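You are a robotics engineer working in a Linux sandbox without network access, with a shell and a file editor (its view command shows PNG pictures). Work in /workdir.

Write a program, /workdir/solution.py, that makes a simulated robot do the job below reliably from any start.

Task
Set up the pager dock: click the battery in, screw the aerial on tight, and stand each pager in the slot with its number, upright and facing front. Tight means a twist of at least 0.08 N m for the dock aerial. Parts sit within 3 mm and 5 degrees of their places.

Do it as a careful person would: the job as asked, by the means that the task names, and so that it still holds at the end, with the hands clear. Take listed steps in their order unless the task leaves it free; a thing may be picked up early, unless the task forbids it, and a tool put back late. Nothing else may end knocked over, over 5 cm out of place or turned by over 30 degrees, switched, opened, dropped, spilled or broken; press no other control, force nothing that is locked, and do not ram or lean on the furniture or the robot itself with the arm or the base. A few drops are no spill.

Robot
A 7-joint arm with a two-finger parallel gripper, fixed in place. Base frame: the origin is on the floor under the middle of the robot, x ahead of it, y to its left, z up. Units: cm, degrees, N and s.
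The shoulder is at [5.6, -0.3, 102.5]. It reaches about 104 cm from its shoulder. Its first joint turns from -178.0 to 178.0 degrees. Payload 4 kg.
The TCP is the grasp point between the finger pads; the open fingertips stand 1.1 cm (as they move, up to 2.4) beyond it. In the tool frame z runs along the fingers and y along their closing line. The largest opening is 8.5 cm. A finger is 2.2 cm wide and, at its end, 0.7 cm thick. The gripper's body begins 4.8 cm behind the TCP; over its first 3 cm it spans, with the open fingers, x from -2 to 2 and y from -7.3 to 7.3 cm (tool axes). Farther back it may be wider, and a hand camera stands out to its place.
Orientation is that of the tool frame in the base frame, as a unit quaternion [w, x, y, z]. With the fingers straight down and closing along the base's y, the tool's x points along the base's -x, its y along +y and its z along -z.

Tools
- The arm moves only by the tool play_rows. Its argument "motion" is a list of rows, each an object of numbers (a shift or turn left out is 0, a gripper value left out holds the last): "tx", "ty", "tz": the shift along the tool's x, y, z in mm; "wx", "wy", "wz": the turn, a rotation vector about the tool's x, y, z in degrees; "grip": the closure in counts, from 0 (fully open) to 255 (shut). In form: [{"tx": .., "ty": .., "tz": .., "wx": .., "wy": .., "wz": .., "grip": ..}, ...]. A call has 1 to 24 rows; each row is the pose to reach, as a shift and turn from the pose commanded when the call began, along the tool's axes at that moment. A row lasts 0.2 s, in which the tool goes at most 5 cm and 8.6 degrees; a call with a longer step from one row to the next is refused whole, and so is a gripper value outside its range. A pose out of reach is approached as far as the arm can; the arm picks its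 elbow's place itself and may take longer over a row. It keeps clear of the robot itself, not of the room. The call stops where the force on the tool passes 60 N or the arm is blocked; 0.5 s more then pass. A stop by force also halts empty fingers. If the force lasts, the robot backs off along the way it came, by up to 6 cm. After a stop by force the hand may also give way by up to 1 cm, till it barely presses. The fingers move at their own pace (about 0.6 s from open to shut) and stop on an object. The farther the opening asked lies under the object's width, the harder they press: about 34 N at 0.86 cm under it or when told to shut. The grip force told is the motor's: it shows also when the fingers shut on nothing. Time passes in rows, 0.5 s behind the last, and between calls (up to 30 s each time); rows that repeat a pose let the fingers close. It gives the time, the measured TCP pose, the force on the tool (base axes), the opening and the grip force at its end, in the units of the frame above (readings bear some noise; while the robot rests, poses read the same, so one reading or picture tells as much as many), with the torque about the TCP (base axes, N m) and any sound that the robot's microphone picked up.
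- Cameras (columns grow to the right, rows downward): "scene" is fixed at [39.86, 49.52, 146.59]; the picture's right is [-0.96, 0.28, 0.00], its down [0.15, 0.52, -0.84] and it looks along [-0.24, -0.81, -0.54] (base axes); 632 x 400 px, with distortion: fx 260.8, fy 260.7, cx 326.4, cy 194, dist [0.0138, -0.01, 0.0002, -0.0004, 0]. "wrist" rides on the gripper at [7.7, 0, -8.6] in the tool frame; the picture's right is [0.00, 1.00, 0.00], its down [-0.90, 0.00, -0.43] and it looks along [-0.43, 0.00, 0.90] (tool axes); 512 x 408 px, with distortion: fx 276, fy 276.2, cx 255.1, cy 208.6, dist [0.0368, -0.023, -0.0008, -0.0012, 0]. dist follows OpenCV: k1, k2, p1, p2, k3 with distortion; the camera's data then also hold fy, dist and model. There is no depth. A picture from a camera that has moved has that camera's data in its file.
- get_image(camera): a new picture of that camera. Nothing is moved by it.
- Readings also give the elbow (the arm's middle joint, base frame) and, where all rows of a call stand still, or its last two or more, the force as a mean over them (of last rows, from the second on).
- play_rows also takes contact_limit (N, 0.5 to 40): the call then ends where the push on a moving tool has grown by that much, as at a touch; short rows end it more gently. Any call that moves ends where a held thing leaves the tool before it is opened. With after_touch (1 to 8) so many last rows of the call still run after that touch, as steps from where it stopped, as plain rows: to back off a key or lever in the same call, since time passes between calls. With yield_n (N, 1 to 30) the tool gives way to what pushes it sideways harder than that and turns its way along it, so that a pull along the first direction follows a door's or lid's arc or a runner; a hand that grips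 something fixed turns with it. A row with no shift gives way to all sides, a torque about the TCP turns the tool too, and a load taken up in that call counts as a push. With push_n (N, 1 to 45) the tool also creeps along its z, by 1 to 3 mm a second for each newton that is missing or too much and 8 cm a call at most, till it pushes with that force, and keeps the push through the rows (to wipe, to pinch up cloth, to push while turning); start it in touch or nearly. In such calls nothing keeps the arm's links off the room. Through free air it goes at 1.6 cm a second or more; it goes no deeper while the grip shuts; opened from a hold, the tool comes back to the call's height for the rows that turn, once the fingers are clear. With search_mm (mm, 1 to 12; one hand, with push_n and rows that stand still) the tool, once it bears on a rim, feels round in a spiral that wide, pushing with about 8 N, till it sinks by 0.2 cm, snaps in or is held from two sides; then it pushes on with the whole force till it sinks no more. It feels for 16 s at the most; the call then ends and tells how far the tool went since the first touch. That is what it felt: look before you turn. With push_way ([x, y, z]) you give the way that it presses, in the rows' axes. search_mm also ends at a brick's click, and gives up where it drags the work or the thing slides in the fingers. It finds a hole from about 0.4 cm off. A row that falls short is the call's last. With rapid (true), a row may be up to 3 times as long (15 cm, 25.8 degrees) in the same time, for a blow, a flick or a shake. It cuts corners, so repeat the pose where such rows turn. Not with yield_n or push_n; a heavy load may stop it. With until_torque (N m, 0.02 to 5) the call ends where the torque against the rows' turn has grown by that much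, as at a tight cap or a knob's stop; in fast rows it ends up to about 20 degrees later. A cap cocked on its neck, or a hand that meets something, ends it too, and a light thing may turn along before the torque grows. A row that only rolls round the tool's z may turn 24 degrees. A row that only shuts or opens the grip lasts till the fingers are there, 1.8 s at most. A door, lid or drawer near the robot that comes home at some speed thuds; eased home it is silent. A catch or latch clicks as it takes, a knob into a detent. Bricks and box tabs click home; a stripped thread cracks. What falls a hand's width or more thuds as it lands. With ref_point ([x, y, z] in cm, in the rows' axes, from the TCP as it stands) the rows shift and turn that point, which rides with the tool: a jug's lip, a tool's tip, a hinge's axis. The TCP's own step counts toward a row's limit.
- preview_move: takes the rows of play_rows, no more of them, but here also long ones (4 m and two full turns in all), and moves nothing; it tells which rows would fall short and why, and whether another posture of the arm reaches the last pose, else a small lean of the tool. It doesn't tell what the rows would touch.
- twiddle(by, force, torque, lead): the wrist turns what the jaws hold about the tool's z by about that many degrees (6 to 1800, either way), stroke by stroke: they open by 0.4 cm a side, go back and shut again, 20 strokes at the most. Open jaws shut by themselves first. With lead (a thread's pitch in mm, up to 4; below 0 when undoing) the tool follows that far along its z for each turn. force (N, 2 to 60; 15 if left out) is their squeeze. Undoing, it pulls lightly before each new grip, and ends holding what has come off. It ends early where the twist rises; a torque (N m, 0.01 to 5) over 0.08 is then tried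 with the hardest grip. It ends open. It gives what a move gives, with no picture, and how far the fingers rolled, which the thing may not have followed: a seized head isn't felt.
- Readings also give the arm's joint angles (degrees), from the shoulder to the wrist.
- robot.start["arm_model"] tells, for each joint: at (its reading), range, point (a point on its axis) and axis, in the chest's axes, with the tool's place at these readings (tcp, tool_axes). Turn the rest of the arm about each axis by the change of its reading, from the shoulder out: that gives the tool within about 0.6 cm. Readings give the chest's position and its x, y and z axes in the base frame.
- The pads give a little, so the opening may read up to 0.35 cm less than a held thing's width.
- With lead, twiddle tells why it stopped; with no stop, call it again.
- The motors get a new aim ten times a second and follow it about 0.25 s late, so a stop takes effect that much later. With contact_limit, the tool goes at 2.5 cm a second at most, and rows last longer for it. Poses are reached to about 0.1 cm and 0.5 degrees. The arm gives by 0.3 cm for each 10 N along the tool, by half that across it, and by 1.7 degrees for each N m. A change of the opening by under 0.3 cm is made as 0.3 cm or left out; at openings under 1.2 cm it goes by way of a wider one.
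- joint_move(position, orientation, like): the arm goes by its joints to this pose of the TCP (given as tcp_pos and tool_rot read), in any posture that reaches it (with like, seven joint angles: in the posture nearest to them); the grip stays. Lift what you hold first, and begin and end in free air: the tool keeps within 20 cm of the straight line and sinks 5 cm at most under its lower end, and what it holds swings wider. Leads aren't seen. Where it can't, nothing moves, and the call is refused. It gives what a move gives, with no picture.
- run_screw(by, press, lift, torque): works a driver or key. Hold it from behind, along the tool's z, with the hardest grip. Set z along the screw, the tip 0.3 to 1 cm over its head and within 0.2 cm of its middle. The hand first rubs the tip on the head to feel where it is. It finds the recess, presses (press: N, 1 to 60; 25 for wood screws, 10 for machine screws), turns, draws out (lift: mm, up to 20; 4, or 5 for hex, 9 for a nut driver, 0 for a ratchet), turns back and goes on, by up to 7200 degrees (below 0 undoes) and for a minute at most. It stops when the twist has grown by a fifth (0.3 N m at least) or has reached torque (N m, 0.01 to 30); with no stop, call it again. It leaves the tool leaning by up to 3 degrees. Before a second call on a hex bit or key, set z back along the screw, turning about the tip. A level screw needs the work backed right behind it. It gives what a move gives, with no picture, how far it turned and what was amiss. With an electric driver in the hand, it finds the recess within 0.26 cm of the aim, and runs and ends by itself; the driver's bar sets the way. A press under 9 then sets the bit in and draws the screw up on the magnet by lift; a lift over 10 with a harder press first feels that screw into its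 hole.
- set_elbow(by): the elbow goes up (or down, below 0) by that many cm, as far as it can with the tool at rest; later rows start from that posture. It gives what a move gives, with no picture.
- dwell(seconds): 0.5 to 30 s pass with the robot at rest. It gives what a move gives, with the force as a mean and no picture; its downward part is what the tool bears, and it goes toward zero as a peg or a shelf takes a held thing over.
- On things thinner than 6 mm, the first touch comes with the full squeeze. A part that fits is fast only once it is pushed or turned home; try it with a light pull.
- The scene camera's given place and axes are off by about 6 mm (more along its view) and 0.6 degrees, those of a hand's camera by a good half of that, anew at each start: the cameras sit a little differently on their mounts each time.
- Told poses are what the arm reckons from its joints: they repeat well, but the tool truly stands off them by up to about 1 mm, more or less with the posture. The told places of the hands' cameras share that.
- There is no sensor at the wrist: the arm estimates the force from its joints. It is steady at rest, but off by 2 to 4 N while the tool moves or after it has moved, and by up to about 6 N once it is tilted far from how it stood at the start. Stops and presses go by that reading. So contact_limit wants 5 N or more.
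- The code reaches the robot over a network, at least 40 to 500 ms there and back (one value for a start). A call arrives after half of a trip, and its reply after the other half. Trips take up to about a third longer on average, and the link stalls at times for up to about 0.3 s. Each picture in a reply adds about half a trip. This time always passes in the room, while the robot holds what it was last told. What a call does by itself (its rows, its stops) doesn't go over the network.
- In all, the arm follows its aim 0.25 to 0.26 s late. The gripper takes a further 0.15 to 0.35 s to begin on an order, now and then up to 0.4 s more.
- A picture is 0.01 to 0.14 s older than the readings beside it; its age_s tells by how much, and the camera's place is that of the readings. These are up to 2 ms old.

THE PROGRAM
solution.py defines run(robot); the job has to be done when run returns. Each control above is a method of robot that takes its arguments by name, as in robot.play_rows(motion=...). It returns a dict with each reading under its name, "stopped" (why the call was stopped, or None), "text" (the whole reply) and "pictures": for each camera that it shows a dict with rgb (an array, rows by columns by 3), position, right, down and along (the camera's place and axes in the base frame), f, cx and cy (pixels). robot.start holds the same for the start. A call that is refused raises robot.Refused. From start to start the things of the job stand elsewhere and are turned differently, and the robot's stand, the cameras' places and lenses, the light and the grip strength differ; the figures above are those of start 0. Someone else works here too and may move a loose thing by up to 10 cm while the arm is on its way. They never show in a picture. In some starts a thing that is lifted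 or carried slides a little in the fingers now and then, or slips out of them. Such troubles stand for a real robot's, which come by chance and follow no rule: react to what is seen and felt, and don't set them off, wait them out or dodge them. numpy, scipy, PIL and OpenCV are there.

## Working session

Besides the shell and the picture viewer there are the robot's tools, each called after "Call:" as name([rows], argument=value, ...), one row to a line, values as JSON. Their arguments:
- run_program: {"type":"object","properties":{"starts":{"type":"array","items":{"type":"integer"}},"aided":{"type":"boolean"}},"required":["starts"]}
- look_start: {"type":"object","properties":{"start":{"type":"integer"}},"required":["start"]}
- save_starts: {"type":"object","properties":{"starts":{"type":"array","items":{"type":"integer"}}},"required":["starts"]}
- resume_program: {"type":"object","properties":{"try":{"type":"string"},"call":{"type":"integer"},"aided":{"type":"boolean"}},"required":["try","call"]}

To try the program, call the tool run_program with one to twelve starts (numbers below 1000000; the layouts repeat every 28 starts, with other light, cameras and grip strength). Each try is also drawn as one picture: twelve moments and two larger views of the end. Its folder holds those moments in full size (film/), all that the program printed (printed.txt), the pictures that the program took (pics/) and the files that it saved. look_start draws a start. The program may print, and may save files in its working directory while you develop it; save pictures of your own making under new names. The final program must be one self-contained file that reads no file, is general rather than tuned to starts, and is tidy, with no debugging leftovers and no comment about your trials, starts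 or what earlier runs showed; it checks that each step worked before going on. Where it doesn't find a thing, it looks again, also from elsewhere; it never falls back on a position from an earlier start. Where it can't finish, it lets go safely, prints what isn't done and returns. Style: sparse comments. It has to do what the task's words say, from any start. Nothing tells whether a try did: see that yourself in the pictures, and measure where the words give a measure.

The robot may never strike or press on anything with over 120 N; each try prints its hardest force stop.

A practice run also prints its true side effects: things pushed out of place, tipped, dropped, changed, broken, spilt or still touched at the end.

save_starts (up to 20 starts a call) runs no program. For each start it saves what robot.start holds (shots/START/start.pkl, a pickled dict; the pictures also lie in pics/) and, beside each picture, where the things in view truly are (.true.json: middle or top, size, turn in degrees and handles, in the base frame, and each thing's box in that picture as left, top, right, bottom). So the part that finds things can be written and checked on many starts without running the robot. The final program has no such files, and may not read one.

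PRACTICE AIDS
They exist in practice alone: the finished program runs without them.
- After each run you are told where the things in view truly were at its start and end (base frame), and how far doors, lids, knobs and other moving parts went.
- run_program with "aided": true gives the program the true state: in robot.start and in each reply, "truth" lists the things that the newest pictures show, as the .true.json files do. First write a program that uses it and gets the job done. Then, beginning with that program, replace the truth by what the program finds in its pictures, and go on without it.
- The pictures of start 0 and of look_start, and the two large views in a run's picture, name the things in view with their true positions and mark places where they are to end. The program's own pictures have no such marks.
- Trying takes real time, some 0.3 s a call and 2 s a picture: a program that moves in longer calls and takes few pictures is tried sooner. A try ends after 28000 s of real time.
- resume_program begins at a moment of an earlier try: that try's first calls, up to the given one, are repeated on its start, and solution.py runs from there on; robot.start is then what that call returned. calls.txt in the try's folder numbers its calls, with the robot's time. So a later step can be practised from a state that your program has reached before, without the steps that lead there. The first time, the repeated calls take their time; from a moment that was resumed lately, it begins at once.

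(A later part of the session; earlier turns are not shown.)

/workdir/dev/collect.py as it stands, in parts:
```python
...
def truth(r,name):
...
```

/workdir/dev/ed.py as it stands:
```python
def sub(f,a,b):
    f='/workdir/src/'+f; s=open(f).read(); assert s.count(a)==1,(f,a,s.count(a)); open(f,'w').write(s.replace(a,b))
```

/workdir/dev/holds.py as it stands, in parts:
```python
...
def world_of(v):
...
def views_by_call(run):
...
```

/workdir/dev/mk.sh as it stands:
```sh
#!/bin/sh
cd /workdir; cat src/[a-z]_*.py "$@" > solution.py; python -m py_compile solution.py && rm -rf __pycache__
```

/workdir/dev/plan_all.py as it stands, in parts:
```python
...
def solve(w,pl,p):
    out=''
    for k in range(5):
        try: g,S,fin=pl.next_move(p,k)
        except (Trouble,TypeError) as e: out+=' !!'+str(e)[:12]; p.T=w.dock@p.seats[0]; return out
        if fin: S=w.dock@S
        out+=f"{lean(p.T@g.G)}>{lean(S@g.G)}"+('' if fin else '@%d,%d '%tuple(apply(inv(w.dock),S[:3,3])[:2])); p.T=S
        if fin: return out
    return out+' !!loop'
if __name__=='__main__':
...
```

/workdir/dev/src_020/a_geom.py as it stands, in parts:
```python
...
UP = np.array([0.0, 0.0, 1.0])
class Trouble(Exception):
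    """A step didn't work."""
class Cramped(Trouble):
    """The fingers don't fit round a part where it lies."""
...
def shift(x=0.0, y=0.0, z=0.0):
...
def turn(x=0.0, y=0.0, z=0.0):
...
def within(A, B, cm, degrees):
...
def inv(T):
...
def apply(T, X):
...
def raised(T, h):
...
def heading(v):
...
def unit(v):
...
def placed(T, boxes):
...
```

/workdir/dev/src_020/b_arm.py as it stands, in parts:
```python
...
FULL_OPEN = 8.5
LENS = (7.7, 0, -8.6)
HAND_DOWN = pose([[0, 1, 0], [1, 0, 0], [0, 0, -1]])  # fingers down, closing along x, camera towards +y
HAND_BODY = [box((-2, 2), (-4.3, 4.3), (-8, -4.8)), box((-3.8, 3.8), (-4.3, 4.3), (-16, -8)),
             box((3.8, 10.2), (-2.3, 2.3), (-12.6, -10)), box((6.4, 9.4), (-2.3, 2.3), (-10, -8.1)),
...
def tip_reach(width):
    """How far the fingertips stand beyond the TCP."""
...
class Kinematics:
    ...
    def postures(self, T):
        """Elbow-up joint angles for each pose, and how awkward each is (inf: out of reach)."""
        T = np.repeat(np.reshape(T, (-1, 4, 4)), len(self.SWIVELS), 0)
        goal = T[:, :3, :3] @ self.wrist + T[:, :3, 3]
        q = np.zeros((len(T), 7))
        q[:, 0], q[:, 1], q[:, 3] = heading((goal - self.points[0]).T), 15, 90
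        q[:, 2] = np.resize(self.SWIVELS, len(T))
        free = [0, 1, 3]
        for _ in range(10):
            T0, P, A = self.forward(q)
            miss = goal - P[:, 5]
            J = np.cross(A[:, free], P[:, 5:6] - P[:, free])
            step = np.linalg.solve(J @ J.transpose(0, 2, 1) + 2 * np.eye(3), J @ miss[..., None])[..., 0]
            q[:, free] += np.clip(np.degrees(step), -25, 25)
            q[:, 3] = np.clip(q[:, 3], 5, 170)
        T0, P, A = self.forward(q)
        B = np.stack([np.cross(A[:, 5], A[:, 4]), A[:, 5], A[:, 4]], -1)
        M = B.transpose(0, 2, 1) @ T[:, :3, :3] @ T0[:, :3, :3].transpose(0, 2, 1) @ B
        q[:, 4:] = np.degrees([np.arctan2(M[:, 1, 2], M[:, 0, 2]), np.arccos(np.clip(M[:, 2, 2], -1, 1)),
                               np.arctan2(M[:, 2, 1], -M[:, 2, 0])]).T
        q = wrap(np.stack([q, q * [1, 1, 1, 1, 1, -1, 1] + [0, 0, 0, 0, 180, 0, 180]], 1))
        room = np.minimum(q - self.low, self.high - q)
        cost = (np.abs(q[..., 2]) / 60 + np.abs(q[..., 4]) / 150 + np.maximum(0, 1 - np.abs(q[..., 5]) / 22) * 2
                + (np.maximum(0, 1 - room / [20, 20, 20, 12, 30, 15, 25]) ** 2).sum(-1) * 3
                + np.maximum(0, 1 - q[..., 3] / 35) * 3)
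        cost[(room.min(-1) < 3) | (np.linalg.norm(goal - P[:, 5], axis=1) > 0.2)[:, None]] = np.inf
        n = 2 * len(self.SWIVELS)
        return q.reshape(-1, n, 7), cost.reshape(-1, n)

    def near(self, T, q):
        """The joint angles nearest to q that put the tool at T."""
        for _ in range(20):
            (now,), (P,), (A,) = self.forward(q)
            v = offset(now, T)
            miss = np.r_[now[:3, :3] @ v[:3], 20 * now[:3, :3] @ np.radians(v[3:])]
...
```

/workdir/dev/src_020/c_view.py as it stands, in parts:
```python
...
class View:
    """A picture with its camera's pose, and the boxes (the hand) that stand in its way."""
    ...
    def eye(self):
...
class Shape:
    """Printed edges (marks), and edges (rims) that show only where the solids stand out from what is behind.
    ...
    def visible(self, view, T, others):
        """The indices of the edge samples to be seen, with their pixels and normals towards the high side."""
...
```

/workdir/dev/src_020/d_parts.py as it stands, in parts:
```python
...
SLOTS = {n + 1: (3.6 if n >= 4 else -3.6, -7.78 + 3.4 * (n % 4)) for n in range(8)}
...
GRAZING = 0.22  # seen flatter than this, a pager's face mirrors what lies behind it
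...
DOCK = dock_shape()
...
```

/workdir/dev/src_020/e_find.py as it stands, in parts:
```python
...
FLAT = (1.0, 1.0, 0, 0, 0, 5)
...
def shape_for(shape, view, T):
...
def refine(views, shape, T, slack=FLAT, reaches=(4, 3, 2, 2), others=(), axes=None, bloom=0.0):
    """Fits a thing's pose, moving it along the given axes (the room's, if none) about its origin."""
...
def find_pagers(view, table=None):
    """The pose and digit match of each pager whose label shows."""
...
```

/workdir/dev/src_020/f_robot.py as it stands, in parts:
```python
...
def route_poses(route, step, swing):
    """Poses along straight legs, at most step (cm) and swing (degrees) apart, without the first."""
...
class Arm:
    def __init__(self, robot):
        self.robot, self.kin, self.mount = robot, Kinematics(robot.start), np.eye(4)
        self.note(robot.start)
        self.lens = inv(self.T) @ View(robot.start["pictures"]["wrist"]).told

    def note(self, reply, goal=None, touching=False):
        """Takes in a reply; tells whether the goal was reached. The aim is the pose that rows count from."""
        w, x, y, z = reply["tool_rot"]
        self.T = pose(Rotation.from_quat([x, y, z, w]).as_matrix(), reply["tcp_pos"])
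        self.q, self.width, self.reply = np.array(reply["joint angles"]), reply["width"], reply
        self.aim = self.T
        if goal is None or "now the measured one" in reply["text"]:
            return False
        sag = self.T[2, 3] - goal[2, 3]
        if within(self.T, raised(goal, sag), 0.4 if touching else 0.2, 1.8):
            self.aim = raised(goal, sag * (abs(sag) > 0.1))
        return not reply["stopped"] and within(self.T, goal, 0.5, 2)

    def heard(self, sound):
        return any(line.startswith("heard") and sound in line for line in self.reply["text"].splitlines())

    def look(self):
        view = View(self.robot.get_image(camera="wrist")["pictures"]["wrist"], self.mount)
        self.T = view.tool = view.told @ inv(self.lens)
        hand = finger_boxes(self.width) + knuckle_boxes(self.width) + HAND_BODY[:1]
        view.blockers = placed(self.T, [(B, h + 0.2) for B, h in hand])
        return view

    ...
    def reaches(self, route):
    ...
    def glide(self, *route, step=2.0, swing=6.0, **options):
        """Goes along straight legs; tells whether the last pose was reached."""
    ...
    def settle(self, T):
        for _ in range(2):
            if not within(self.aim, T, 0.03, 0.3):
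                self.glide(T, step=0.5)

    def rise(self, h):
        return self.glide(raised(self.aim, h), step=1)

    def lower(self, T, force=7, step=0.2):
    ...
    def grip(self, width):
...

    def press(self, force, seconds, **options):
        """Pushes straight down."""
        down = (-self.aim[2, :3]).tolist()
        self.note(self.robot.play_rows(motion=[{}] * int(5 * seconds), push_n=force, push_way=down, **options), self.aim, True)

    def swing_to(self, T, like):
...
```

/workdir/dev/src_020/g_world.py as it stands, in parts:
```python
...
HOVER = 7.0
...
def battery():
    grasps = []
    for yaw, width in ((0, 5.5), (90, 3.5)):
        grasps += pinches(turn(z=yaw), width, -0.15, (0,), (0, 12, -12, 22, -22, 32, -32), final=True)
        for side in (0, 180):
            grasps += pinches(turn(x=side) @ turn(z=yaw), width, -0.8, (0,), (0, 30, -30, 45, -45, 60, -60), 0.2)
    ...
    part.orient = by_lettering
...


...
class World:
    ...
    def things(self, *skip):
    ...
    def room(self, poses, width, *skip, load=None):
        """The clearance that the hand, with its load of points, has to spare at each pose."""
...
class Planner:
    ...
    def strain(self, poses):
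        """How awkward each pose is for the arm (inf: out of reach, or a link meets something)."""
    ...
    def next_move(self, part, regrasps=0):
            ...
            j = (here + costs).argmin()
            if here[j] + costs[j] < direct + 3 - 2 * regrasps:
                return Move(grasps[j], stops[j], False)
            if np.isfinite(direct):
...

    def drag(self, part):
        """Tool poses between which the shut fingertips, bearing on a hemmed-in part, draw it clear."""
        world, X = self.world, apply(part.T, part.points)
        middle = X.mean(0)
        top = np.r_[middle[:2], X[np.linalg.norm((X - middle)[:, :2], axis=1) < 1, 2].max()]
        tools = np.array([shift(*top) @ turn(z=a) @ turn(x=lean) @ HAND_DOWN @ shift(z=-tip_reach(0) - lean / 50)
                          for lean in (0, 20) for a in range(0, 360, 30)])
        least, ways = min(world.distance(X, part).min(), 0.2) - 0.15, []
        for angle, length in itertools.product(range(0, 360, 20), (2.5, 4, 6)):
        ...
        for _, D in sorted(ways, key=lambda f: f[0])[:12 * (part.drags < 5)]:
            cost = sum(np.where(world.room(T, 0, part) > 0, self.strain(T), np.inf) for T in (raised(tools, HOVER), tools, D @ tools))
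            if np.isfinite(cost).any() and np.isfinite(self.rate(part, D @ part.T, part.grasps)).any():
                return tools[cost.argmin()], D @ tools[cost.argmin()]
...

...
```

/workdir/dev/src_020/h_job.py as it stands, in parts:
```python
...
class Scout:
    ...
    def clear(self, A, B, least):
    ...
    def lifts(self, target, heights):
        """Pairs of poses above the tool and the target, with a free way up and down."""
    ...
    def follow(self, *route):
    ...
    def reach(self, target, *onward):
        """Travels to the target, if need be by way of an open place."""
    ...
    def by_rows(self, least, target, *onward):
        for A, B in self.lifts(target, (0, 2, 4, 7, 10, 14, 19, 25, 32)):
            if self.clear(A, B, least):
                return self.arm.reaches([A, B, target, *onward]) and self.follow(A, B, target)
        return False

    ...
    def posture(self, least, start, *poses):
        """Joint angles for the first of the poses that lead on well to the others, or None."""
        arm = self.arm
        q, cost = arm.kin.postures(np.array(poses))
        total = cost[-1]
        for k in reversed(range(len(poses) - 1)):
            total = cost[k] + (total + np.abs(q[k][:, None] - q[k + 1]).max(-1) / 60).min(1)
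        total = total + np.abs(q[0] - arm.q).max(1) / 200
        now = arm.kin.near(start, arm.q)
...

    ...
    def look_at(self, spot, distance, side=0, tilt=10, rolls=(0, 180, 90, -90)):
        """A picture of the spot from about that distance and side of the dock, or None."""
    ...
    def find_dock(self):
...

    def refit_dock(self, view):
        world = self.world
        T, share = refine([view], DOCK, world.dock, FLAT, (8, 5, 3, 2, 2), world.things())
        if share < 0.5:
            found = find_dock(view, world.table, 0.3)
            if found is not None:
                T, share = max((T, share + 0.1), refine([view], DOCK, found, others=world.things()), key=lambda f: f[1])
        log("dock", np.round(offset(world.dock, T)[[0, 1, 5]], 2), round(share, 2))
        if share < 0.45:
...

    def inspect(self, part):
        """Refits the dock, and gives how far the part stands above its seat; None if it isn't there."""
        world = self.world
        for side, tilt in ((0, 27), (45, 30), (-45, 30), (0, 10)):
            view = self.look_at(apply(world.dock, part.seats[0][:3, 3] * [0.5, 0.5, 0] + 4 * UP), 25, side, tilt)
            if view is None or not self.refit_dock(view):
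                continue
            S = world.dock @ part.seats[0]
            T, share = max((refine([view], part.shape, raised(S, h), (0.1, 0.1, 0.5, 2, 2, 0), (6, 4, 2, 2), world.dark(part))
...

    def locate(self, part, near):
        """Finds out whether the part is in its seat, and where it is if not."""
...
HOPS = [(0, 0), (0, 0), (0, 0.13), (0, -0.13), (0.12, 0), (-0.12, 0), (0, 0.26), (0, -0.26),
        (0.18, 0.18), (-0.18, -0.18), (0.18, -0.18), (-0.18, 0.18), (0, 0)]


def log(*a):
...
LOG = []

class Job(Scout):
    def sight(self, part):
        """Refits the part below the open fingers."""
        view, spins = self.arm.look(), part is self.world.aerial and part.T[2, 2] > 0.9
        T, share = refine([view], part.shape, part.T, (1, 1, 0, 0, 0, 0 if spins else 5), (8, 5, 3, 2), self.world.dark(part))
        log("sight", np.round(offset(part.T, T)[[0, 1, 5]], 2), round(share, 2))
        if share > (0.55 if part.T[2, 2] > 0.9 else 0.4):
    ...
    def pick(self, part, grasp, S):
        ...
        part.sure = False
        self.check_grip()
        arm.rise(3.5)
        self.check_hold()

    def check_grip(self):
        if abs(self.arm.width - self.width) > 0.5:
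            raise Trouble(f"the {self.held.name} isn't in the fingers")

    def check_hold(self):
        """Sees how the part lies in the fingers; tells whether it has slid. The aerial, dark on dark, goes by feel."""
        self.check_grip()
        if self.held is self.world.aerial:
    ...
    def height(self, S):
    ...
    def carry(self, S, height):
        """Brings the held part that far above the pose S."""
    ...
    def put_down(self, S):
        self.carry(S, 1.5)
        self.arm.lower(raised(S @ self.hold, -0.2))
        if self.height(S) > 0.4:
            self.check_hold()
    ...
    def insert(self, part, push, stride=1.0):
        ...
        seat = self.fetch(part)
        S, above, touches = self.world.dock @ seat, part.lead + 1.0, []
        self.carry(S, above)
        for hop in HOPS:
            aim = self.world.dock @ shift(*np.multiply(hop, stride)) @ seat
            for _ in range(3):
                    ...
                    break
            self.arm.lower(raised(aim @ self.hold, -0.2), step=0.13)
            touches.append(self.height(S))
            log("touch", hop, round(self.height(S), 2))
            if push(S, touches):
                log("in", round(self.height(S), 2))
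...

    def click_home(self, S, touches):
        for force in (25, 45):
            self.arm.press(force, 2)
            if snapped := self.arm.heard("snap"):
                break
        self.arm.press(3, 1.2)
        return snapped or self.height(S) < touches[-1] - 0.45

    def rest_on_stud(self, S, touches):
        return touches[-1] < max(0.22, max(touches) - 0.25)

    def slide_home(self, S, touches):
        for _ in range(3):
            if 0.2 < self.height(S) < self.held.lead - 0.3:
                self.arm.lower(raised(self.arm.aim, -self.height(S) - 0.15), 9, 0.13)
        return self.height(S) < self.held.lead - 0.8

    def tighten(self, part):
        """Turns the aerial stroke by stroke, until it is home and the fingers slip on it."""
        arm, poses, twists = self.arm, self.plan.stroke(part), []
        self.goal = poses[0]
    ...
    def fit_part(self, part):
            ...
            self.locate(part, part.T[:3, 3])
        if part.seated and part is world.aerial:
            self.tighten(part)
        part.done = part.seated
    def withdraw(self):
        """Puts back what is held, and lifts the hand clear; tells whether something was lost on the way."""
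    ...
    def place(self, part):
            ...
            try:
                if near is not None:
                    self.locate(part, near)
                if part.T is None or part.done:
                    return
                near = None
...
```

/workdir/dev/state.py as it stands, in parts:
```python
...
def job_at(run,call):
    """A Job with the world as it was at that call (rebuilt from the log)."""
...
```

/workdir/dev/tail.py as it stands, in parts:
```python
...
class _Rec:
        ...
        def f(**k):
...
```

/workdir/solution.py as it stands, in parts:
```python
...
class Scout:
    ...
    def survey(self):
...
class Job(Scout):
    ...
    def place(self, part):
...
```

```bash
cd /workdir && python dev/show.py 020_start9 356 372 q | cut -c1-170; echo; python dev/show.py 020_start18 436 452 q | cut -c1-170;  echo; python dev/show.py 020_start20 411 432 q | cut -c1-170
```

```text
356 742s come_down/lower/glide play_ 9 8 p -22.84 -16.23 2.65 F 0.0 -0.8 -0.5 Mz 0.16 w 6.01 q -65 53 -2 49 -22 93 124
357 744s fetch/pick/grip play_ 1 p -22.84 -16.23 2.68 F -0.1 -1.0 -0.3 Mz 0.15 w 4.52 q -65 53 -2 49 -22 93 124
358 746s pick/rise/glide play_ 4 p -22.87 -16.24 6.22 F -0.5 -1.2 -2.3 Mz 0.09 w 4.52 q -65 52 -3 45 -22 98 122
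359 pick/check_hold/look 408_wrist.png
360 preview would fall short: row 1 (row 1: joint 6 at its end (1 is at the shoulder); short by 1.1 cm and 2.0 degrees; another posture of the arm reaches the las
361 750s by_joints/follow/glide play_ 17 p -22.63 -16.29 19.33 F 0.3 -2.1 -1.1 Mz -0.06 w 4.52 q -69 54 -28 20 -6 117 105
362 joint_move REFUSED it found no way there; nothing moved
364 756s by_rows/follow/glide play_ 21 p 3.78 -6.83 13.65 F -1.8 -5.1 -0.2 Mz -0.2 w 4.52 q -79 11 -12 128 129 28 35
365 757s <genexpr>/by_joints/swing_to joint 0 p 3.68 -6.29 14.13 F -1.9 -4.8 -0.7 Mz -0.31 w 4.52 q -69 11 0 126 129 23 36
366 carry/check_hold/look 415_wrist.png
367 759s line_up/settle/glide play_ 4 p 3.63 -6.27 12.06 F -2.8 -5.2 -0.7 Mz -0.35 w 4.52 q -71 13 -1 128 135 27 30
368 765s insert/lower/glide play_ 24 7 p 3.62 -6.28 9.02 F -1.1 -4.6 -0.9 Mz -0.11 w 4.52 q -73 18 -3 130 142 33 22
369 766s insert/lower/glide play_ 3 7 p 3.62 -6.28 8.83 F -1.8 -5.0 1.4 Mz -0.23 w 4.52 q -73 18 -4 131 143 34 21
370 767s insert/let_go/grip play_ 1 p 3.61 -6.28 8.62 F -1.4 -4.3 -0.9 Mz -0.28 w 6.01 q -73 19 -4 131 143 34 21
371 769s let_go/rise/glide play_ 7 p 3.64 -6.33 15.68 F -2.7 -3.9 0.3 Mz -0.48 w 6.01 q -67 9 3 125 124 21 42
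372 771s by_joints/follow/glide play_ 1 p 3.65 -6.34 15.72 F -2.7 -4.2 0.0 Mz -0.47 w 6.01 q -67 9 3 125 123 21 43

436 835s come_down/lower/glide play_ 9 8 p -21.06 -17.55 2.65 F 0.7 2.3 0.3 Mz -0.14 w 6.0 q -14 50 14 54 -18 100 -15
437 837s fetch/pick/grip play_ 1 p -21.06 -17.55 2.64 F 0.1 1.8 0.6 Mz -0.1 w 4.48 q -14 50 14 54 -18 100 -15
438 838s pick/rise/glide play_ 4 p -21.01 -17.59 6.12 F 0.7 0.9 -0.6 Mz -0.19 w 4.48 q -14 49 14 51 -18 105 -16
439 pick/check_hold/look 489_wrist.png
440 preview would fall short: row 1, 2 (row 1: joint 6 at its end (1 is at the shoulder); short by 5.5 cm and 0.0 degrees; another posture of the arm reaches the 
441 841s by_joints/follow/glide play_ 9 p -21.02 -17.5 14.79 F 0.4 0.1 -1.3 Mz -0.13 w 4.48 q -26 49 -22 36 3 117 -32
442 joint_move REFUSED it found no way there; nothing moved
443 842s by_joints/follow/glide play_ 8 p -20.95 -17.55 15.2 F 1.4 0.4 -1.1 Mz -0.14 w 4.48 q -26 49 -22 36 3 117 -32
444 843s by_joints/follow/glide play_ 12 p -20.95 -17.55 15.57 F 1.1 -0.2 -2.2 Mz -0.23 w 4.48 q -26 48 -23 35 3 117 -32
445 849s <genexpr>/by_joints/swing_to joint 0 p 3.58 -6.26 38.19 F 1.0 1.4 -1.9 Mz -0.06 w 4.48 q -40 -6 1 99 7 21 -8
446 854s by_joints/follow/glide play_ 13 p 3.53 -6.25 13.94 F 0.9 0.9 -0.8 Mz 0.08 w 4.48 q -85 20 -53 131 -29 -35 35
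447 carry/check_hold/look 497_wrist.png
448 856s line_up/settle/glide play_ 4 p 3.61 -6.28 11.99 F 0.1 1.1 -1.3 Mz -0.08 w 4.48 q -84 24 -53 133 -29 -40 36
449 861s insert/lower/glide play_ 24 7 p 3.58 -6.23 8.89 F 0.1 2.3 -0.6 Mz 0.0 w 4.48 q -81 30 -51 135 -26 -48 35
450 862s insert/lower/glide play_ 3 7 p 3.58 -6.24 8.73 F 0.5 1.3 3.9 Mz 0.02 w 4.48 q -80 30 -51 135 -25 -49 35
451 864s insert/let_go/grip play_ 1 p 3.57 -6.24 8.74 F -0.1 2.2 -0.1 Mz 0.03 w 6.0 q -80 30 -51 135 -25 -49 35
452 866s let_go/rise/glide play_ 7 p 3.57 -6.27 15.6 F -1.3 2.1 -0.1 Mz -0.27 w 6.0 q -87 17 -54 129 -31 -30 35

411 735s fetch/pick/grip play_ 1 p -24.99 -12.73 2.72 F 0.8 0.6 0.5 Mz -0.2 w 4.49 q -23 48 0 59 -22 92 135
412 736s pick/rise/glide play_ 4 p -24.96 -12.73 6.31 F 1.6 1.2 -1.9 Mz -0.38 w 4.49 q -23 47 0 55 -21 97 132
413 pick/check_hold/look 461_wrist.png
414 preview would fall short: row 1 (row 1: joint 6 at its end (1 is at the shoulder); short by 0.7 cm and 0.0 degrees; another posture of the arm reaches the las
415 740s by_joints/follow/glide play_ 9 p -24.89 -12.8 19.7 F -0.1 0.0 -1.9 Mz -0.36 w 4.49 q -31 49 -31 31 -4 117 113
416 joint_move REFUSED it found no way there; nothing moved
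417 741s by_joints/follow/glide play_ 6 p -24.92 -12.82 20.15 F -0.5 -0.4 -1.9 Mz -0.27 w 4.49 q -31 49 -33 31 -2 117 112
418 joint_move REFUSED it found no way there; nothing moved
419 742s by_joints/follow/glide play_ 10 p -24.85 -12.69 20.63 F -0.2 -0.4 -1.8 Mz -0.32 w 4.49 q -31 48 -33 30 -2 117 112
420 joint_move REFUSED it found no way there; nothing moved
422 747s by_rows/follow/glide play_ 21 p 3.84 -6.68 18.05 F 0.9 2.0 1.2 Mz -0.25 w 4.49 q -97 -1 -52 131 1 -11 176
423 joint_move REFUSED it found no way there; nothing moved
424 joint_move REFUSED it found no way there; nothing moved
425 749s by_joints/follow/glide play_ 2 p 3.82 -6.66 22.02 F 0.9 0.2 0.9 Mz -0.15 w 4.49 q -71 -5 -25 126 46 -2 130
426 joint_move REFUSED it found no way there; nothing moved
427 751s by_joints/follow/glide play_ 2 p 3.75 -6.67 25.99 F -1.1 0.5 0.1 Mz -0.43 w 4.49 q -20 -10 18 121 45 9 134
428 joint_move REFUSED it found no way there; nothing moved
429 752s by_joints/follow/glide play_ 3 p 3.8 -6.71 31.04 F 0.0 0.6 -0.6 Mz -0.38 w 4.49 q -9 -13 25 114 36 20 144
430 joint_move REFUSED it found no way there; nothing moved
431 754s by_joints/follow/glide play_ 4 p 3.78 -6.68 38.01 F -0.7 0.7 0.1 Mz -0.53 w 4.49 q -2 -15 28 102 30 34 151
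432 joint_move REFUSED it found no way there; nothing moved
```

```bash
cd /workdir && cat > dev/dockchk.py <<'E'
exec(open('/workdir/dev/holds.py').read().split("if __name__")[0])
rng=np.random.default_rng(0)
for run in sys.argv[1:]:
    V=views_by_call(run); out=[]
    for k,v in V.items():
        if 'carry' in v.stack and 'insert' in v.stack and 'put_down' not in v.stack:
            w=world_of(v); s=v.state; p=next(p for p in w.parts if p.name==s['held']); p.T=v.tool@inv(s['hold'])
            n=len(DOCK.visible(v,w.dock,w.things())[0])
            T,sh=refine([v],DOCK,w.dock,FLAT,(5,3,2,2),w.things())
            bad=max(refine([v],DOCK,w.dock@turn(z=rng.normal()*8)@shift(*(rng.uniform(1.5,8)*turn(z=rng.uniform(0,360))[:3,0])),FLAT,(5,3,2,2),w.things())[1] for _ in range(6))
            d=apply(T,p.seats[0][:3,3])-apply(w.dock,p.seats[0][:3,3])
            out.append(f"{p.name[-1]}:{n}/{sh:.2f}/{bad:.2f}/{np.linalg.norm(d):.2f}")
    print(run,*out)
E
python dev/dockchk.py 019_start3 020_start9 020_start13 020_start16 020_start21 020_start24 017_start25
```

```text
019_start3 y:48/0.60/0.00/0.16 4:47/0.73/0.14/0.14 8:46/0.79/0.29/0.01 3:47/0.93/0.09/0.06 7:41/0.71/0.41/0.20 2:45/0.82/0.34/0.09 6:72/0.75/0.18/0.04 1:58/0.86/0.55/0.04 5:49/0.60/0.27/0.13 5:56/0.85/0.24/0.03
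020_start9 y:64/0.37/0.45/0.07 4:38/0.61/0.40/0.04 8:32/0.00/0.00/0.00 3:47/0.85/0.00/0.07 7:39/0.85/0.34/0.05 2:53/0.87/0.27/0.11 6:47/0.82/0.00/0.06 1:63/0.82/0.41/0.03 5:57/0.90/0.38/0.06
020_start13 y:124/0.60/0.17/0.02 4:26/0.54/0.42/0.16 8:28/1.00/0.50/0.06 3:48/0.86/0.00/0.10 7:27/0.80/0.75/0.09 2:40/0.76/0.34/0.25 6:37/0.77/0.24/0.08 1:55/0.90/0.35/0.07 5:41/0.72/0.30/0.15 5:49/0.20/0.18/0.10 5:126/0.16/0.16/0.68 5:50/0.15/0.00/0.26 5:117/0.10/0.14/0.40 5:119/0.12/0.14/0.25 5:51/0.12/0.00/0.48 5:120/0.09/0.16/0.20 5:120/0.11/0.14/0.24 5:119/0.09/0.15/0.38 5:122/0.50/0.20/0.05
020_start16 y:84/0.49/0.43/0.08 4:47/0.66/0.25/0.24 8:46/0.86/0.24/0.01 3:47/0.77/0.39/0.22 7:48/0.84/0.72/0.02 2:42/0.83/0.25/0.05 6:44/0.79/0.72/0.05 1:56/0.86/0.36/0.06 5:49/0.61/0.25/0.20
020_start21 y:62/0.39/0.39/0.10 4:44/0.55/0.27/0.15 8:43/0.64/0.55/0.11 3:39/0.93/0.20/0.08 7:45/0.71/0.31/0.09 2:48/0.62/0.37/0.09 6:48/0.72/0.49/0.14 1:63/0.75/0.32/0.17 5:29/0.81/0.82/0.08
020_start24 y:52/0.61/0.22/0.01 4:33/0.86/0.21/0.04 8:36/0.88/0.70/0.03 3:35/0.89/0.63/0.02 7:49/0.78/0.00/0.14 2:43/0.72/0.62/0.05 6:50/0.89/0.19/0.07 1:44/0.78/0.32/0.01 5:56/0.86/0.13/0.02
017_start25 y:200/0.63/0.15/0.08 l:32/0.66/0.69/0.11 4:27/0.71/0.24/0.34 7:41/0.71/0.22/0.15 2:75/0.66/0.32/0.12 6:52/0.75/0.18/0.02 1:55/0.82/0.32/0.05 5:45/0.78/0.17/0.03 5:50/0.84/0.36/0.06
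```

```bash
cd /workdir && cat > /tmp/e.py <<'E'
exec(open('/workdir/dev/ed.py').read())
# --- double singularity
sub('b_arm.py','''        cost[(room.min(-1) < 3) | (np.linalg.norm(goal - P[:, 5], axis=1) > 0.2)[:, None]] = np.inf
        n = 2 * len(self.SWIVELS)
        return q.reshape(-1, n, 7), cost.reshape(-1, n)
''','''        cost[(room.min(-1) < 3) | (np.linalg.norm(goal - P[:, 5], axis=1) > 0.2)[:, None]] = np.inf
        q = q.reshape(-1, 2 * len(self.SWIVELS), 7)
        return q, cost.reshape(q.shape[:2]) + np.interp(self.bend(q), (6, 10, 18), (9, 2, 0))[:, None]

    @staticmethod
    def bend(postures):
        """How far each pose is from straightening the shoulder and the wrist at once, where the arm lurches."""
        return np.hypot(postures[:, 0, 1], postures[:, 0, 5])
''')
sub('h_job.py','''        for A, B in self.lifts(target, (0, 2, 4, 7, 10, 14, 19, 25, 32)):
            if self.clear(A, B, least):
                return self.arm.reaches([A, B, target, *onward]) and self.follow(A, B, target)
''','''        arm = self.arm
        for A, B in self.lifts(target, (0, 2, 4, 7, 10, 14, 19, 25, 32)):
            bend = arm.kin.bend(arm.kin.postures(route_poses([arm.T, A, B, target], 1.5, 4))[0])
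            if self.clear(A, B, least) and (least < 1 or bend.min() > min(6, bend[0] - 1, bend[-1] - 1)):
                return arm.reaches([A, B, target, *onward]) and self.follow(A, B, target)
''')
# --- careful line-up
sub('f_robot.py','''        for _ in range(2):
            if not within(self.aim, T, 0.03, 0.3):
                self.glide(T, step=0.5)
''','''        for _ in range(2):
            if not within(self.aim, T, 0.03, 0.3):
                self.lower(T, 14, 0.4)
        if not within(self.T, T, 0.4, 2):
            raise Trouble("the hand can't line up")
''')
# --- pressing
sub('f_robot.py','''    def heard(self, sound):
        return any(line.startswith("heard") and sound in line for line in self.reply["text"].splitlines())

''','')
sub('f_robot.py','''        self.aim = self.T
        if goal is None''','''        self.aim = self.T
        self.snaps += any(line.startswith("heard") and "snap" in line for line in reply["text"].splitlines())
        if goal is None''')
sub('f_robot.py','''        self.robot, self.kin, self.mount = robot, Kinematics(robot.start), np.eye(4)
''','''        self.robot, self.kin, self.mount, self.snaps, self.view = robot, Kinematics(robot.start), np.eye(4), 0, None
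''')
sub('f_robot.py','''        view = View(self.robot.get_image(camera="wrist")["pictures"]["wrist"], self.mount)
''','''        view = self.view = View(self.robot.get_image(camera="wrist")["pictures"]["wrist"], self.mount)
''')
sub('f_robot.py','''    def press(self, force, seconds, **options):
        """Pushes straight down."""
        down = (-self.aim[2, :3]).tolist()
        self.note(self.robot.play_rows(motion=[{}] * int(5 * seconds), push_n=force, push_way=down, **options), self.aim, True)
''','''    def push(self, force, T):
        rows, down = self.rows([T] * 7), (-self.aim[2, :3]).tolist()
        self.note(self.robot.play_rows(motion=rows, push_n=force, push_way=down), T, True)

    def press(self, forces, unloaded):
        """Pushes down ever harder until something snaps, giving way to the sideways strain that this brings; then eases off."""
        start, snaps = self.aim, self.snaps
        for force in forces:
            self.push(force, shift(*GIVE * (self.force - unloaded)[:2]) @ self.aim)
            if self.snaps > snaps or self.reply["stopped"]:
                break
        self.push(3, raised(start, (self.aim - start)[2, 3]))
''')
sub('f_robot.py','''        self.q, self.width, self.reply = np.array(reply["joint angles"]), reply["width"], reply
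''','''        self.q, self.force = np.array(reply["joint angles"]), np.array(reply["wrist_force"])
        self.width, self.reply = reply["width"], reply
''')
sub('b_arm.py','''LENS = (7.7, 0, -8.6)
''','''LENS = (7.7, 0, -8.6)
GIVE = 0.015  # cm per N, across the tool
''')
sub('h_job.py','''    def click_home(self, S, touches):
        for force in (25, 45):
            self.arm.press(force, 2)
            if snapped := self.arm.heard("snap"):
                break
        self.arm.press(3, 1.2)
        return snapped or self.height(S) < touches[-1] - 0.45
''','''    def click_home(self, S, touches):
        snaps = self.arm.snaps
        self.arm.press(PRESSES, self.unloaded)
        self.clicked = self.arm.snaps > snaps
        return self.clicked or self.height(S) < max(0.1, touches[-1] - 0.4)

    def thumb(self, part):
        """Presses the battery down with the shut fingertips."""
        arm, T = self.arm, self.plan.poke(part)
        self.goal = T
        arm.grip(0)
        if not self.reach(raised(T, 3), T):
            raise Trouble(f"no way to the {part.name}")
        unloaded, snaps = arm.force, arm.snaps
        arm.lower(raised(T, -0.6))
        arm.press(PRESSES, unloaded)
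        self.clicked = self.clicked or arm.snaps > snaps
        self.withdraw()
        self.locate(part, part.T[:3, 3])
''')
sub('h_job.py','''        (0.18, 0.18), (-0.18, -0.18), (0.18, -0.18), (-0.18, 0.18), (0, 0)]
''','''        (0.18, 0.18), (-0.18, -0.18), (0.18, -0.18), (-0.18, 0.18), (0, 0)]
PRESSES = (13, 20, 27, 35, 45)
''')
sub('h_job.py','''        if part.seated and part is world.aerial:
''','''        if part.seated and part is world.battery and not self.clicked:
            self.thumb(part)
        if part.seated and part is world.aerial:
''')
sub('h_job.py','''class Job(Scout):
''','''class Job(Scout):
    def __init__(self, robot):
        super().__init__(robot)
        self.width, self.source, self.unloaded, self.clicked = None, None, None, False

''')
sub('g_world.py','''    def drag(self, part):
        """Tool poses between which the shut fingertips, bearing on a hemmed-in part, draw it clear."""
        world, X = self.world, apply(part.T, part.points)
        middle = X.mean(0)
        top = np.r_[middle[:2], X[np.linalg.norm((X - middle)[:, :2], axis=1) < 1, 2].max()]
        tools = np.array([shift(*top) @ turn(z=a) @ turn(x=lean) @ HAND_DOWN @ shift(z=-tip_reach(0) - lean / 50)
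                          for lean in (0, 20) for a in range(0, 360, 30)])
        least,''','''    def poking(self, part, *shifts):
        """Tool poses with the shut fingertips on the middle of a part, and the cost of each, with its shifted twins."""
        X = apply(part.T, part.points)
        middle = X.mean(0)
        top = np.r_[middle[:2], X[np.linalg.norm((X - middle)[:, :2], axis=1) < 1, 2].max()]
        leans = np.repeat([0, 12, 24], 12)
        tools = np.array([shift(*top) @ turn(z=30 * k) @ turn(x=lean) @ HAND_DOWN @ shift(z=-tip_reach(0) - lean / 50)
                          for k, lean in enumerate(leans)])
        poses = [raised(tools, HOVER), tools, *(D @ tools for D in shifts)]
        return tools, leans / 20 + sum(np.where(self.world.room(T, 0, part) > 0, self.strain(T), np.inf) for T in poses)

    def poke(self, part):
        tools, cost = self.poking(part)
        if not np.isfinite(cost).any():
            raise Cramped(f"no room for the hand at the {part.name}")
        return tools[cost.argmin()]

    def drag(self, part):
        """Tool poses between which the shut fingertips, bearing on a hemmed-in part, draw it clear."""
        world, X = self.world, apply(part.T, part.points)
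        least,''')
sub('g_world.py','''            cost = sum(np.where(world.room(T, 0, part) > 0, self.strain(T), np.inf) for T in (raised(tools, HOVER), tools, D @ tools))
''','''            tools, cost = self.poking(part, D)
''')
sub('g_world.py','''(0, 12, -12, 22, -22, 32, -32), final=True)''','''(0, 12, -12, 22, -22, 32, -32), (width - 3.5) / 5, True)''')
# --- in-hand fit
sub('h_job.py','''        self.check_grip()
        if self.held is self.world.aerial:
            return False
        view, part = self.arm.look(), self.held
        was, dark = view.tool @ inv(self.hold), self.world.dark(part)
        shape, turning = shape_for(part.shape, view, was), np.ones(6)
        if part.number and abs(unit(apply(inv(was), view.eye))[2]) < GRAZING:
            shape, turning[4] = Shape(shape.marks, solids=shape.solids), 0.1
''','''        self.check_grip()
        view, part = self.arm.look(), self.held
        if part is self.world.aerial:
            return False
        was, dark = view.tool @ inv(self.hold), self.world.dark(part)
        shape, turning = shape_for(part.shape, view, was), np.ones(6)
        if part is self.world.battery:
            turning[3:] = 0.03
        elif abs(unit(apply(inv(was), view.eye))[2]) < GRAZING:
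            shape, turning[4] = Shape(shape.marks, solids=shape.solids), 0.1
''')
# --- carrying, with a check on the dock
sub('h_job.py','''        self.check_hold()
        self.line_up(S, height)

    def line_up''','''        self.check_hold()

    def line_up''')
sub('h_job.py','''        self.carry(S, 1.5)
''','''        self.carry(S, 1.5)
        self.line_up(S, 1.5)
''')
sub('h_job.py','''        S, above, touches = self.world.dock @ seat, part.lead + 1.0, []
        self.carry(S, above)
        for hop in HOPS:
''','''        above, touches = part.lead + 1.0, []
        self.carry(self.world.dock @ seat, above)
        if self.fit_dock(self.arm.view, self.world.dock)[1] < 0.35:
            self.check_dock()
            self.carry(self.world.dock @ seat, above)
        S = self.world.dock @ seat
        for hop in HOPS:
''')
sub('h_job.py','''            self.arm.lower(raised(aim @ self.hold, -0.2), step=0.13)
            touches.append(self.height(S))
            log("touch", hop, round(self.height(S), 2))
''','''            self.unloaded = self.arm.force
            self.arm.lower(raised(aim @ self.hold, -0.2), step=0.13)
            touches.append(self.height(S))
            log("touch", hop, round(self.height(S), 2))
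            if touches[-1] > part.lead + 1.5:
                raise Trouble(f"something is in the way of the {part.name}")
''')
sub('h_job.py','''    def refit_dock(self, view):
        world = self.world
        T, share = refine([view], DOCK, world.dock, FLAT, (8, 5, 3, 2, 2), world.things())
        if share < 0.5:
            found = find_dock(view, world.table, 0.3)
            if found is not None:
                T, share = max((T, share + 0.1), refine([view], DOCK, found, others=world.things()), key=lambda f: f[1])
''','''    def fit_dock(self, view, guess):
        """Fits the dock, as it stands with its parts in it, from a guess."""
        if self.held is not None:
            self.held.T = view.tool @ inv(self.hold)
        move, parts = guess @ inv(self.world.dock), [p for p in self.world.parts if p.T is not None]
        others = [b for p in parts for b in placed(move @ p.T if p.seated else p.T, p.boxes)]
        return refine([view], DOCK, guess, FLAT, (8, 5, 3, 2, 2), others)

    def refit_dock(self, view):
        world = self.world
        T, share = self.fit_dock(view, world.dock)
        if share < 0.5:
            guesses, fits = [find_dock(view, world.table, 0.3)], [(T, share + 0.1)]
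            for P, digits in find_pagers(view):
                slot = shift(*P[:2, 3], world.table) @ turn(z=heading(P[:3, 0]))
                guesses.append(slot @ inv(shift(*SLOTS[digits.argmax() + 1])) if P[2, 1] > 0.9 else None)
            T, share = max(fits + [self.fit_dock(view, G) for G in guesses if G is not None], key=lambda f: f[1])
''')
sub('h_job.py','''    def inspect(self, part):
        """Refits the dock, and gives how far the part stands above its seat; None if it isn't there."""
        world = self.world
        for side, tilt in ((0, 27), (45, 30), (-45, 30), (0, 10)):
            view = self.look_at(apply(world.dock, part.seats[0][:3, 3] * [0.5, 0.5, 0] + 4 * UP), 25, side, tilt)
            if view is None or not self.refit_dock(view):
                continue
            S =''','''    def dock_views(self, spot):
        """Pictures of a spot on the dock from several sides; the dock is refitted to each."""
        for distance, side, tilt in ((25, 0, 27), (25, 45, 30), (37, 0, 24), (25, -45, 30), (25, 0, 10)):
            view = self.look_at(apply(self.world.dock, spot), distance, side, tilt)
            if view is not None and self.refit_dock(view):
                yield view

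    def check_dock(self):
        if next(self.dock_views(4 * UP), None) is None:
            raise Trouble("the dock isn't to be seen")

    def inspect(self, part):
        """Gives how far the part stands above its seat; None if it isn't there."""
        world = self.world
        for view in self.dock_views(part.seats[0][:3, 3] * [0.5, 0.5, 0] + 4 * UP):
            S =''')
sub('h_job.py','''                if near is not None:
                    self.locate(part, near)
''','''                if near is not None:
                    self.check_dock()
                    self.locate(part, near)
''')
E
python /tmp/e.py && cat > dev/dockchk2.py <<'E'
exec(open('/workdir/dev/state.py').read())
j,V,L=job_at('020_start13',440)
tr=lambda v:v.truth.get('pager dock')
D0=j.world.dock.copy(); P0={p.name:p.T for p in j.world.parts}
for k,v in V.items():
    if 590<k<760 and 'inspect' in v.stack:
        j.world.dock=D0
        for p in j.world.parts: p.T=P0[p.name]; p.seated=p.name!='pager 5'
        j.held=None; LOG.clear(); ok=j.refit_dock(v); print(k,ok,LOG,np.round(j.world.dock[:2,3],1),round(heading(j.world.dock[:3,0]),1),tr(v) and (tr(v)['centre'],tr(v)['yaw']))
E
python dev/dockchk2.py
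```

```text
Traceback (most recent call last):
  File "/workdir/dev/dockchk2.py", line 9, in <module>
    j.held=None; LOG.clear(); ok=j.refit_dock(v); print(k,ok,LOG,np.round(j.world.dock[:2,3],1),round(heading(j.world.dock[:3,0]),1),tr(v) and (tr(v)['centre'],tr(v)['yaw']))
                                 ~~~~~~~~~~~~^^^
  File "/workdir/src/h_job.py", line 235, in refit_dock
    part.T = T @ inv(world.dock) @ part.T
             ~~~~~~~~~~~~~~~~~~~~^~~~~~~~
ValueError: matmul: Input operand 1 does not have enough dimensions (has 0, gufunc core with signature (n?,k),(k,m?)->(n?,m?) requires 1)
```

```bash
cd /workdir && sed -i "s/job_at('020_start13',440)/job_at('020_start13',446)/" dev/dockchk2.py && python dev/dockchk2.py; (timeout 560 python dev/plan_all.py 3 13 16 20 24 25 6 9 2>&1 | cut -c1-230)
```

```text
595 True ['dock [ -5.66   1.2  -27.71] 0.89'] [ 54.  -33.3] -162.5 ([54.0, -33.3, 93.1], -163.0)
598 True ['dock [ -5.65   1.21 -27.59] 0.74'] [ 54.  -33.4] -162.4 ([54.0, -33.3, 93.1], -163.0)
601 True ['dock [ -5.69   1.16 -27.6 ] 0.83'] [ 54.  -33.3] -162.4 ([54.0, -33.3, 93.1], -163.0)
604 False ['dock [-0.44  0.15  2.78] 0.43'] [ 49.2 -36.5] -134.8 ([54.0, -33.3, 93.1], -163.0)
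660 True ['dock [ -5.73   1.27 -27.77] 0.94'] [ 54.1 -33.3] -162.6 ([54.0, -33.3, 93.1], -163.0)
663 False ['dock [  2.15   1.12 -25.86] 0.31'] [ 49.2 -36.5] -134.8 ([54.0, -33.3, 93.1], -163.0)
667 True ['dock [ -5.69   1.19 -27.82] 0.87'] [ 54.1 -33.3] -162.6 ([54.0, -33.3, 93.1], -163.0)
671 False ['dock [0.11 0.34 1.68] 0.35'] [ 49.2 -36.5] -134.8 ([54.0, -33.3, 93.1], -163.0)
729 True ['dock [ -5.68   1.16 -27.69] 0.88'] [ 54.  -33.3] -162.5 ([54.0, -33.3, 93.1], -163.0)
732 False ['dock [-0.01 -0.16  0.56] 0.32'] [ 49.2 -36.5] -134.8 ([54.0, -33.3, 93.1], -163.0)
734 True ['dock [ -5.69   1.15 -27.63] 0.83'] [ 54.  -33.3] -162.4 ([54.0, -33.3, 93.1], -163.0)
737 False ['dock [-0.25  0.15 -0.44] 0.31'] [ 49.2 -36.5] -134.8 ([54.0, -33.3, 93.1], -163.0)
3 b:12>12 a:30>30 S7/10 4:25>65 8:25>65 3:30>60 7:25>65 2:15>15@-11,-18 30>60 6:0>0@-26,-18 30>60 1:35>55 5:0>0@12,-18 0>0@12,-18 55>35 23s
13 b:12>12@15,11 22>22 a:15>15 S7/10 4:25>65 8:25>65 3:30>60 7:25>65 2:15>15@-11,-18 30>60 6:0>0@-23,-18 30>60 1:0>0@3,-18 55>35 5:0>0@9,-18 0>0@9,-18 55>35 31s
16 b:12>12 a:15>15 S7/10 4:25>65 8:25>65 3:25>65 7:25>65 2:0>0@-11,-18 30>60 6:0>0@-23,-18 30>60 1:0>0@0,-18 55>35 5:0>0@12,-18 0>0@12,-18 55>35 27s
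20 b:22>22@15,14 22>22 a:15>15 S7/10 4:25>65 8:25>65 3:30>60 7:25>65 2:0>0@-17,-18 30>60 6:30>60 1:0>0@3,-18 55>35 5:0>0@3,-18 0>0@3,-18 55>35 29s
24 b:12>12 a:35>62@-27,-5 15>15 S7/10 4:25>65 8:25>65 3:25>65 7:30>60 2:15>15@-12,-17 30>60 6:0>0@-21,-17 30>60 1:0>0@2,-20 55>35 5:0>0@14,-17 55>35 25s
25 b:0>0 a:15>15 S7/0 4:30>60 8:25>65 3:30>60 7:0>0@11,-18 0>0@11,-18 0>0@11,-18 30>60 2:15>15@-15,-21 55>35 6:0>0@-30,-15 55>35 1:0>0@2,-20 55>35 5:0>0@18,-15 55>35 31s
6 b:12>12 a:7>7@-21,-21 35>62@-21,-21 15>15 S7/10 4:25>65 8:25>65 3:25>65 7:30>60 2:15>15@-15,-17 30>60 6:30>60 1:0>0@2,-20 55>35 5:0>0@11,-17 55>35 27s
9 b:22>22 a:15>15 S7/20 4:25>65 8:25>65 3:25>65 7:25>65 2:15>15@-8,-21 25>65 6:0>0@-24,-18 30>60 1:25>65 5:0>0@12,-18 30>60 17s
```

```bash
cd /workdir && python - <<'E'
exec(open('/workdir/dev/ed.py').read())
sub('g_world.py','''            if here[j] + costs[j] < direct + 3 - 2 * regrasps:
''','''            if here[j] + costs[j] < direct + 3 - 2 * regrasps and not within(part.T, stops[j], 1.5, 10):
''')
s=open('/workdir/dev/plan_all.py').read()
s=s.replace('''        if fin: return out\n''','''        if fin: return out+'/%d'%pl.kin.bend(pl.kin.postures(np.array([raised(S@g.G,h) for h in (0,2,4,6)]))[0]).min()\n''')
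open('/workdir/dev/plan_all.py','w').write(s)
E
(timeout 575 python dev/plan_all.py $(seq 0 13) > /tmp/p1.txt 2>&1 &  timeout 575 python dev/plan_all.py $(seq 14 27) > /tmp/p2.txt 2>&1; wait; cat /tmp/p1.txt /tmp/p2.txt | sed 's/@[-0-9,]*//g' | cut -c1-200)
```

```text
0 b:12>12/85 a:30>30/48 S7/20 4:25>65/33 8:25>65/30 3:25>65/34 7:25>65/30 2:15>15 30>60/26 6:0>0 25>65/30 1:25>65/36 5:0>0 30>60/19 14s
1 b:12>12/102 a:7>7 35>62 15>15/69 S7/10 4:25>65/30 8:25>65/30 3:25>65/30 7:30>60/19 2:15>15 30>60/19 6:30>60/19 1:0>0 55>35/17 5:0>0 55>35/19 25s
2 b:32>32/56 a:30>30/57 S7/30 4:25>65/36 8:0>0 25>65/31 3:25>65/36 7:25>65/30 2:15>15 25>65/33 6:25>65/33 1:25>65/37 5:15>15 25>65/30 14s
3 b:12>12/75 a:30>30/42 S7/10 4:25>65/32 8:25>65/29 3:30>60/23 7:25>65/30 2:15>15 30>60/23 6:0>0 30>60/18 1:35>55/19 5:0>0 55>35/18 17s
4 b:32>32/54 a:15>15/80 S7/20 4:25>65/40 8:25>65/35 3:25>65/41 7:25>65/35 2:0>0 25>65/42 6:0>0 25>65/36 1:25>65/45 5:0>0 30>60/29 15s
5 b:22>22/67 a:15>15/78 S7/20 4:25>65/37 8:25>65/32 3:25>65/37 7:25>65/32 2:15>15 25>65/38 6:15>15 45>45/18 1:25>65/40 5:0>0 30>60/24 14s
6 b:12>12/74 a:7>7 35>62 15>15/69 S7/10 4:25>65/30 8:25>65/30 3:25>65/30 7:30>60/22 2:15>15 30>60/19 6:30>60/19 1:0>0 55>35/17 5:0>0 55>35/22 23s
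7 b:12>12/77 a:7>7 35>62 15>15/69 S7/10 4:25>65/35 8:25>65/31 3:25>65/36 7:25>65/31 2:0>0 40>50/21 6:0>0 30>60/21 1:35>55/26 5:0>0 55>35/20 22s
8 b:12>12/88 a:15>15/78 S7/20 4:25>65/37 8:25>65/32 3:25>65/37 7:25>65/32 2:0>0 25>65/38 6:15>15 30>60/23 1:25>65/42 5:0>0 30>60/24 15s
9 b:22>22/67 a:15>15/85 S7/20 4:25>65/37 8:25>65/32 3:25>65/37 7:25>65/32 2:15>15 25>65/38 6:0>0 30>60/23 1:25>65/42 5:0>0 30>60/24 15s
10 b:0>0/93 a:15>15/61 S7/0 4:35>55/49 8:25>65/51 3:25>65/60 7:40>50/41 2:15>15 25>65/62 6:0>0 30>60/53 1:25>65/66 5:25>65/62 11s
11 b:0>0/91 a:30>30/35 S7/0 4:35>55/23 8:30>60/21 3:40>50/22 7:30>60/18 2:0>0 40>50/24 6:0>0 55>35/22 1:0>0 40>50/27 5:0>0 55>35/19 19s
12 b:12>12/89 a:0>0/89 S7/0 4:30>60/19 8:30>60/19 3:30>60/19 7:0>0 30>60/16 2:15>15 55>35/18 6:0>0 55>35/18 1:0>0 55>35/18 5:0>0 55>35/22 24s
13 b:12>12 22>22/99 a:15>15/69 S7/10 4:25>65/32 8:25>65/29 3:30>60/23 7:25>65/30 2:15>15 30>60/23 6:0>0 30>60/18 1:0>0 55>35/22 5:0>0 55>35/18 24s
14 b:12>12/77 a:35>62 15>15/88 S7/10 4:25>65/38 8:30>60/23 3:25>65/39 7:30>60/24 2:0>0 25>65/41 6:30>60/25 1:30>60/36 5:0>0 55>35/25 18s
15 b:12>12/75 a:15>15/85 S7/10 4:25>65/28 8:25>65/29 3:30>60/23 7:25>65/30 2:15>15 30>60/21 6:0>0 30>60/18 1:0>0 55>35/22 5:0>0 55>35/21 18s
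16 b:12>12/99 a:15>15/85 S7/10 4:25>65/32 8:25>65/29 3:25>65/32 7:25>65/30 2:0>0 30>60/23 6:0>0 30>60/18 1:0>0 55>35/22 5:0>0 55>35/18 21s
17 b:22>22/63 a:15>15/78 S7/20 4:25>65/30 8:0>0 25>65/30 3:25>65/30 7:25>65/30 2:15>15 25>65/30 6:0>0 25>65/30 1:0>0 30>60/19 5:0>0 30>60/19 21s
18 b:12>12/85 a:35>62 15>15/78 S7/20 4:25>65/32 8:25>65/30 3:25>65/32 7:25>65/29 2:15>15 30>60/22 6:25>65/30 1:25>65/33 5:0>0 30>60/18 14s
19 b:12>12/88 a:15>15/85 S7/20 4:25>65/37 8:25>65/32 3:25>65/37 7:25>65/32 2:30>30 40>50/25 6:25>65/36 1:25>65/42 5:0>0 30>60/24 11s
20 b:22>22 22>22/99 a:15>15/85 S7/10 4:25>65/32 8:25>65/30 3:30>60/23 7:25>65/30 2:0>0 30>60/21 6:30>60/18 1:0>0 55>35/22 5:0>0 55>35/18 21s
21 b:22>22/75 a:30>30/58 S7/30 4:25>65/35 8:25>65/33 3:25>65/32 7:25>65/30 2:0>0 25>65/32 6:0>0 25>65/30 1:25>65/35 5:0>0 25>65/29 13s
22 b:22>22/71 a:15>15/80 S7/20 4:25>65/41 8:25>65/35 3:25>65/43 7:25>65/36 2:0>0 25>65/42 6:15>15 45>45/24 1:25>65/46 5:0>0 30>60/30 14s
23 b:22>22/64 a:30>30/50 S7/20 4:25>65/30 8:25>65/30 3:25>65/30 7:25>65/30 2:30>30 25>65/30 6:0>0 25>65/30 1:0>0 30>60/19 5:0>0 30>60/19 17s
24 b:12>12/73 a:35>62 15>15/68 S7/10 4:25>65/30 8:25>65/30 3:25>65/30 7:30>60/19 2:15>15 30>60/19 6:0>0 30>60/19 1:0>0 55>35/19 5:0>0 55>35/21 22s
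25 b:0>0/89 a:15>15/91 S7/0 4:30>60/23 8:25>65/25 3:30>60/21 7:0>0 30>60/14 2:15>15 55>35/21 6:0>0 55>35/18 1:0>0 55>35/21 5:0>0 55>35/21 23s
26 b:12>12/88 a:7>7 35>62 15>15/79 S7/20 4:25>65/32 8:25>65/31 3:25>65/35 7:25>65/31 2:30>30 25>65/35 6:0>0 25>65/31 1:25>65/37 5:0>0 30>60/21 23s
27 b:22>22/63 a:15>15/79 S7/20 4:25>65/30 8:25>65/30 3:25>65/30 7:25>65/30 2:15>15 25>65/30 6:25>65/30 1:0>0 30>60/19 5:0>0 30>60/19 16s
```

```bash
cd /workdir && cat > dev/batonly.py <<'E'

def _work(self):
    self.survey(); b=self.world.battery
    self.place(b); log('clicked',self.clicked); self.arm.look()
    self.thumb(b); self.arm.look()
Job.work=_work
E
dev/mk.sh dev/batonly.py dev/tail.py && python -c "import ast;ast.parse(open('/workdir/solution.py').read())"
```

```text
(no output)
```

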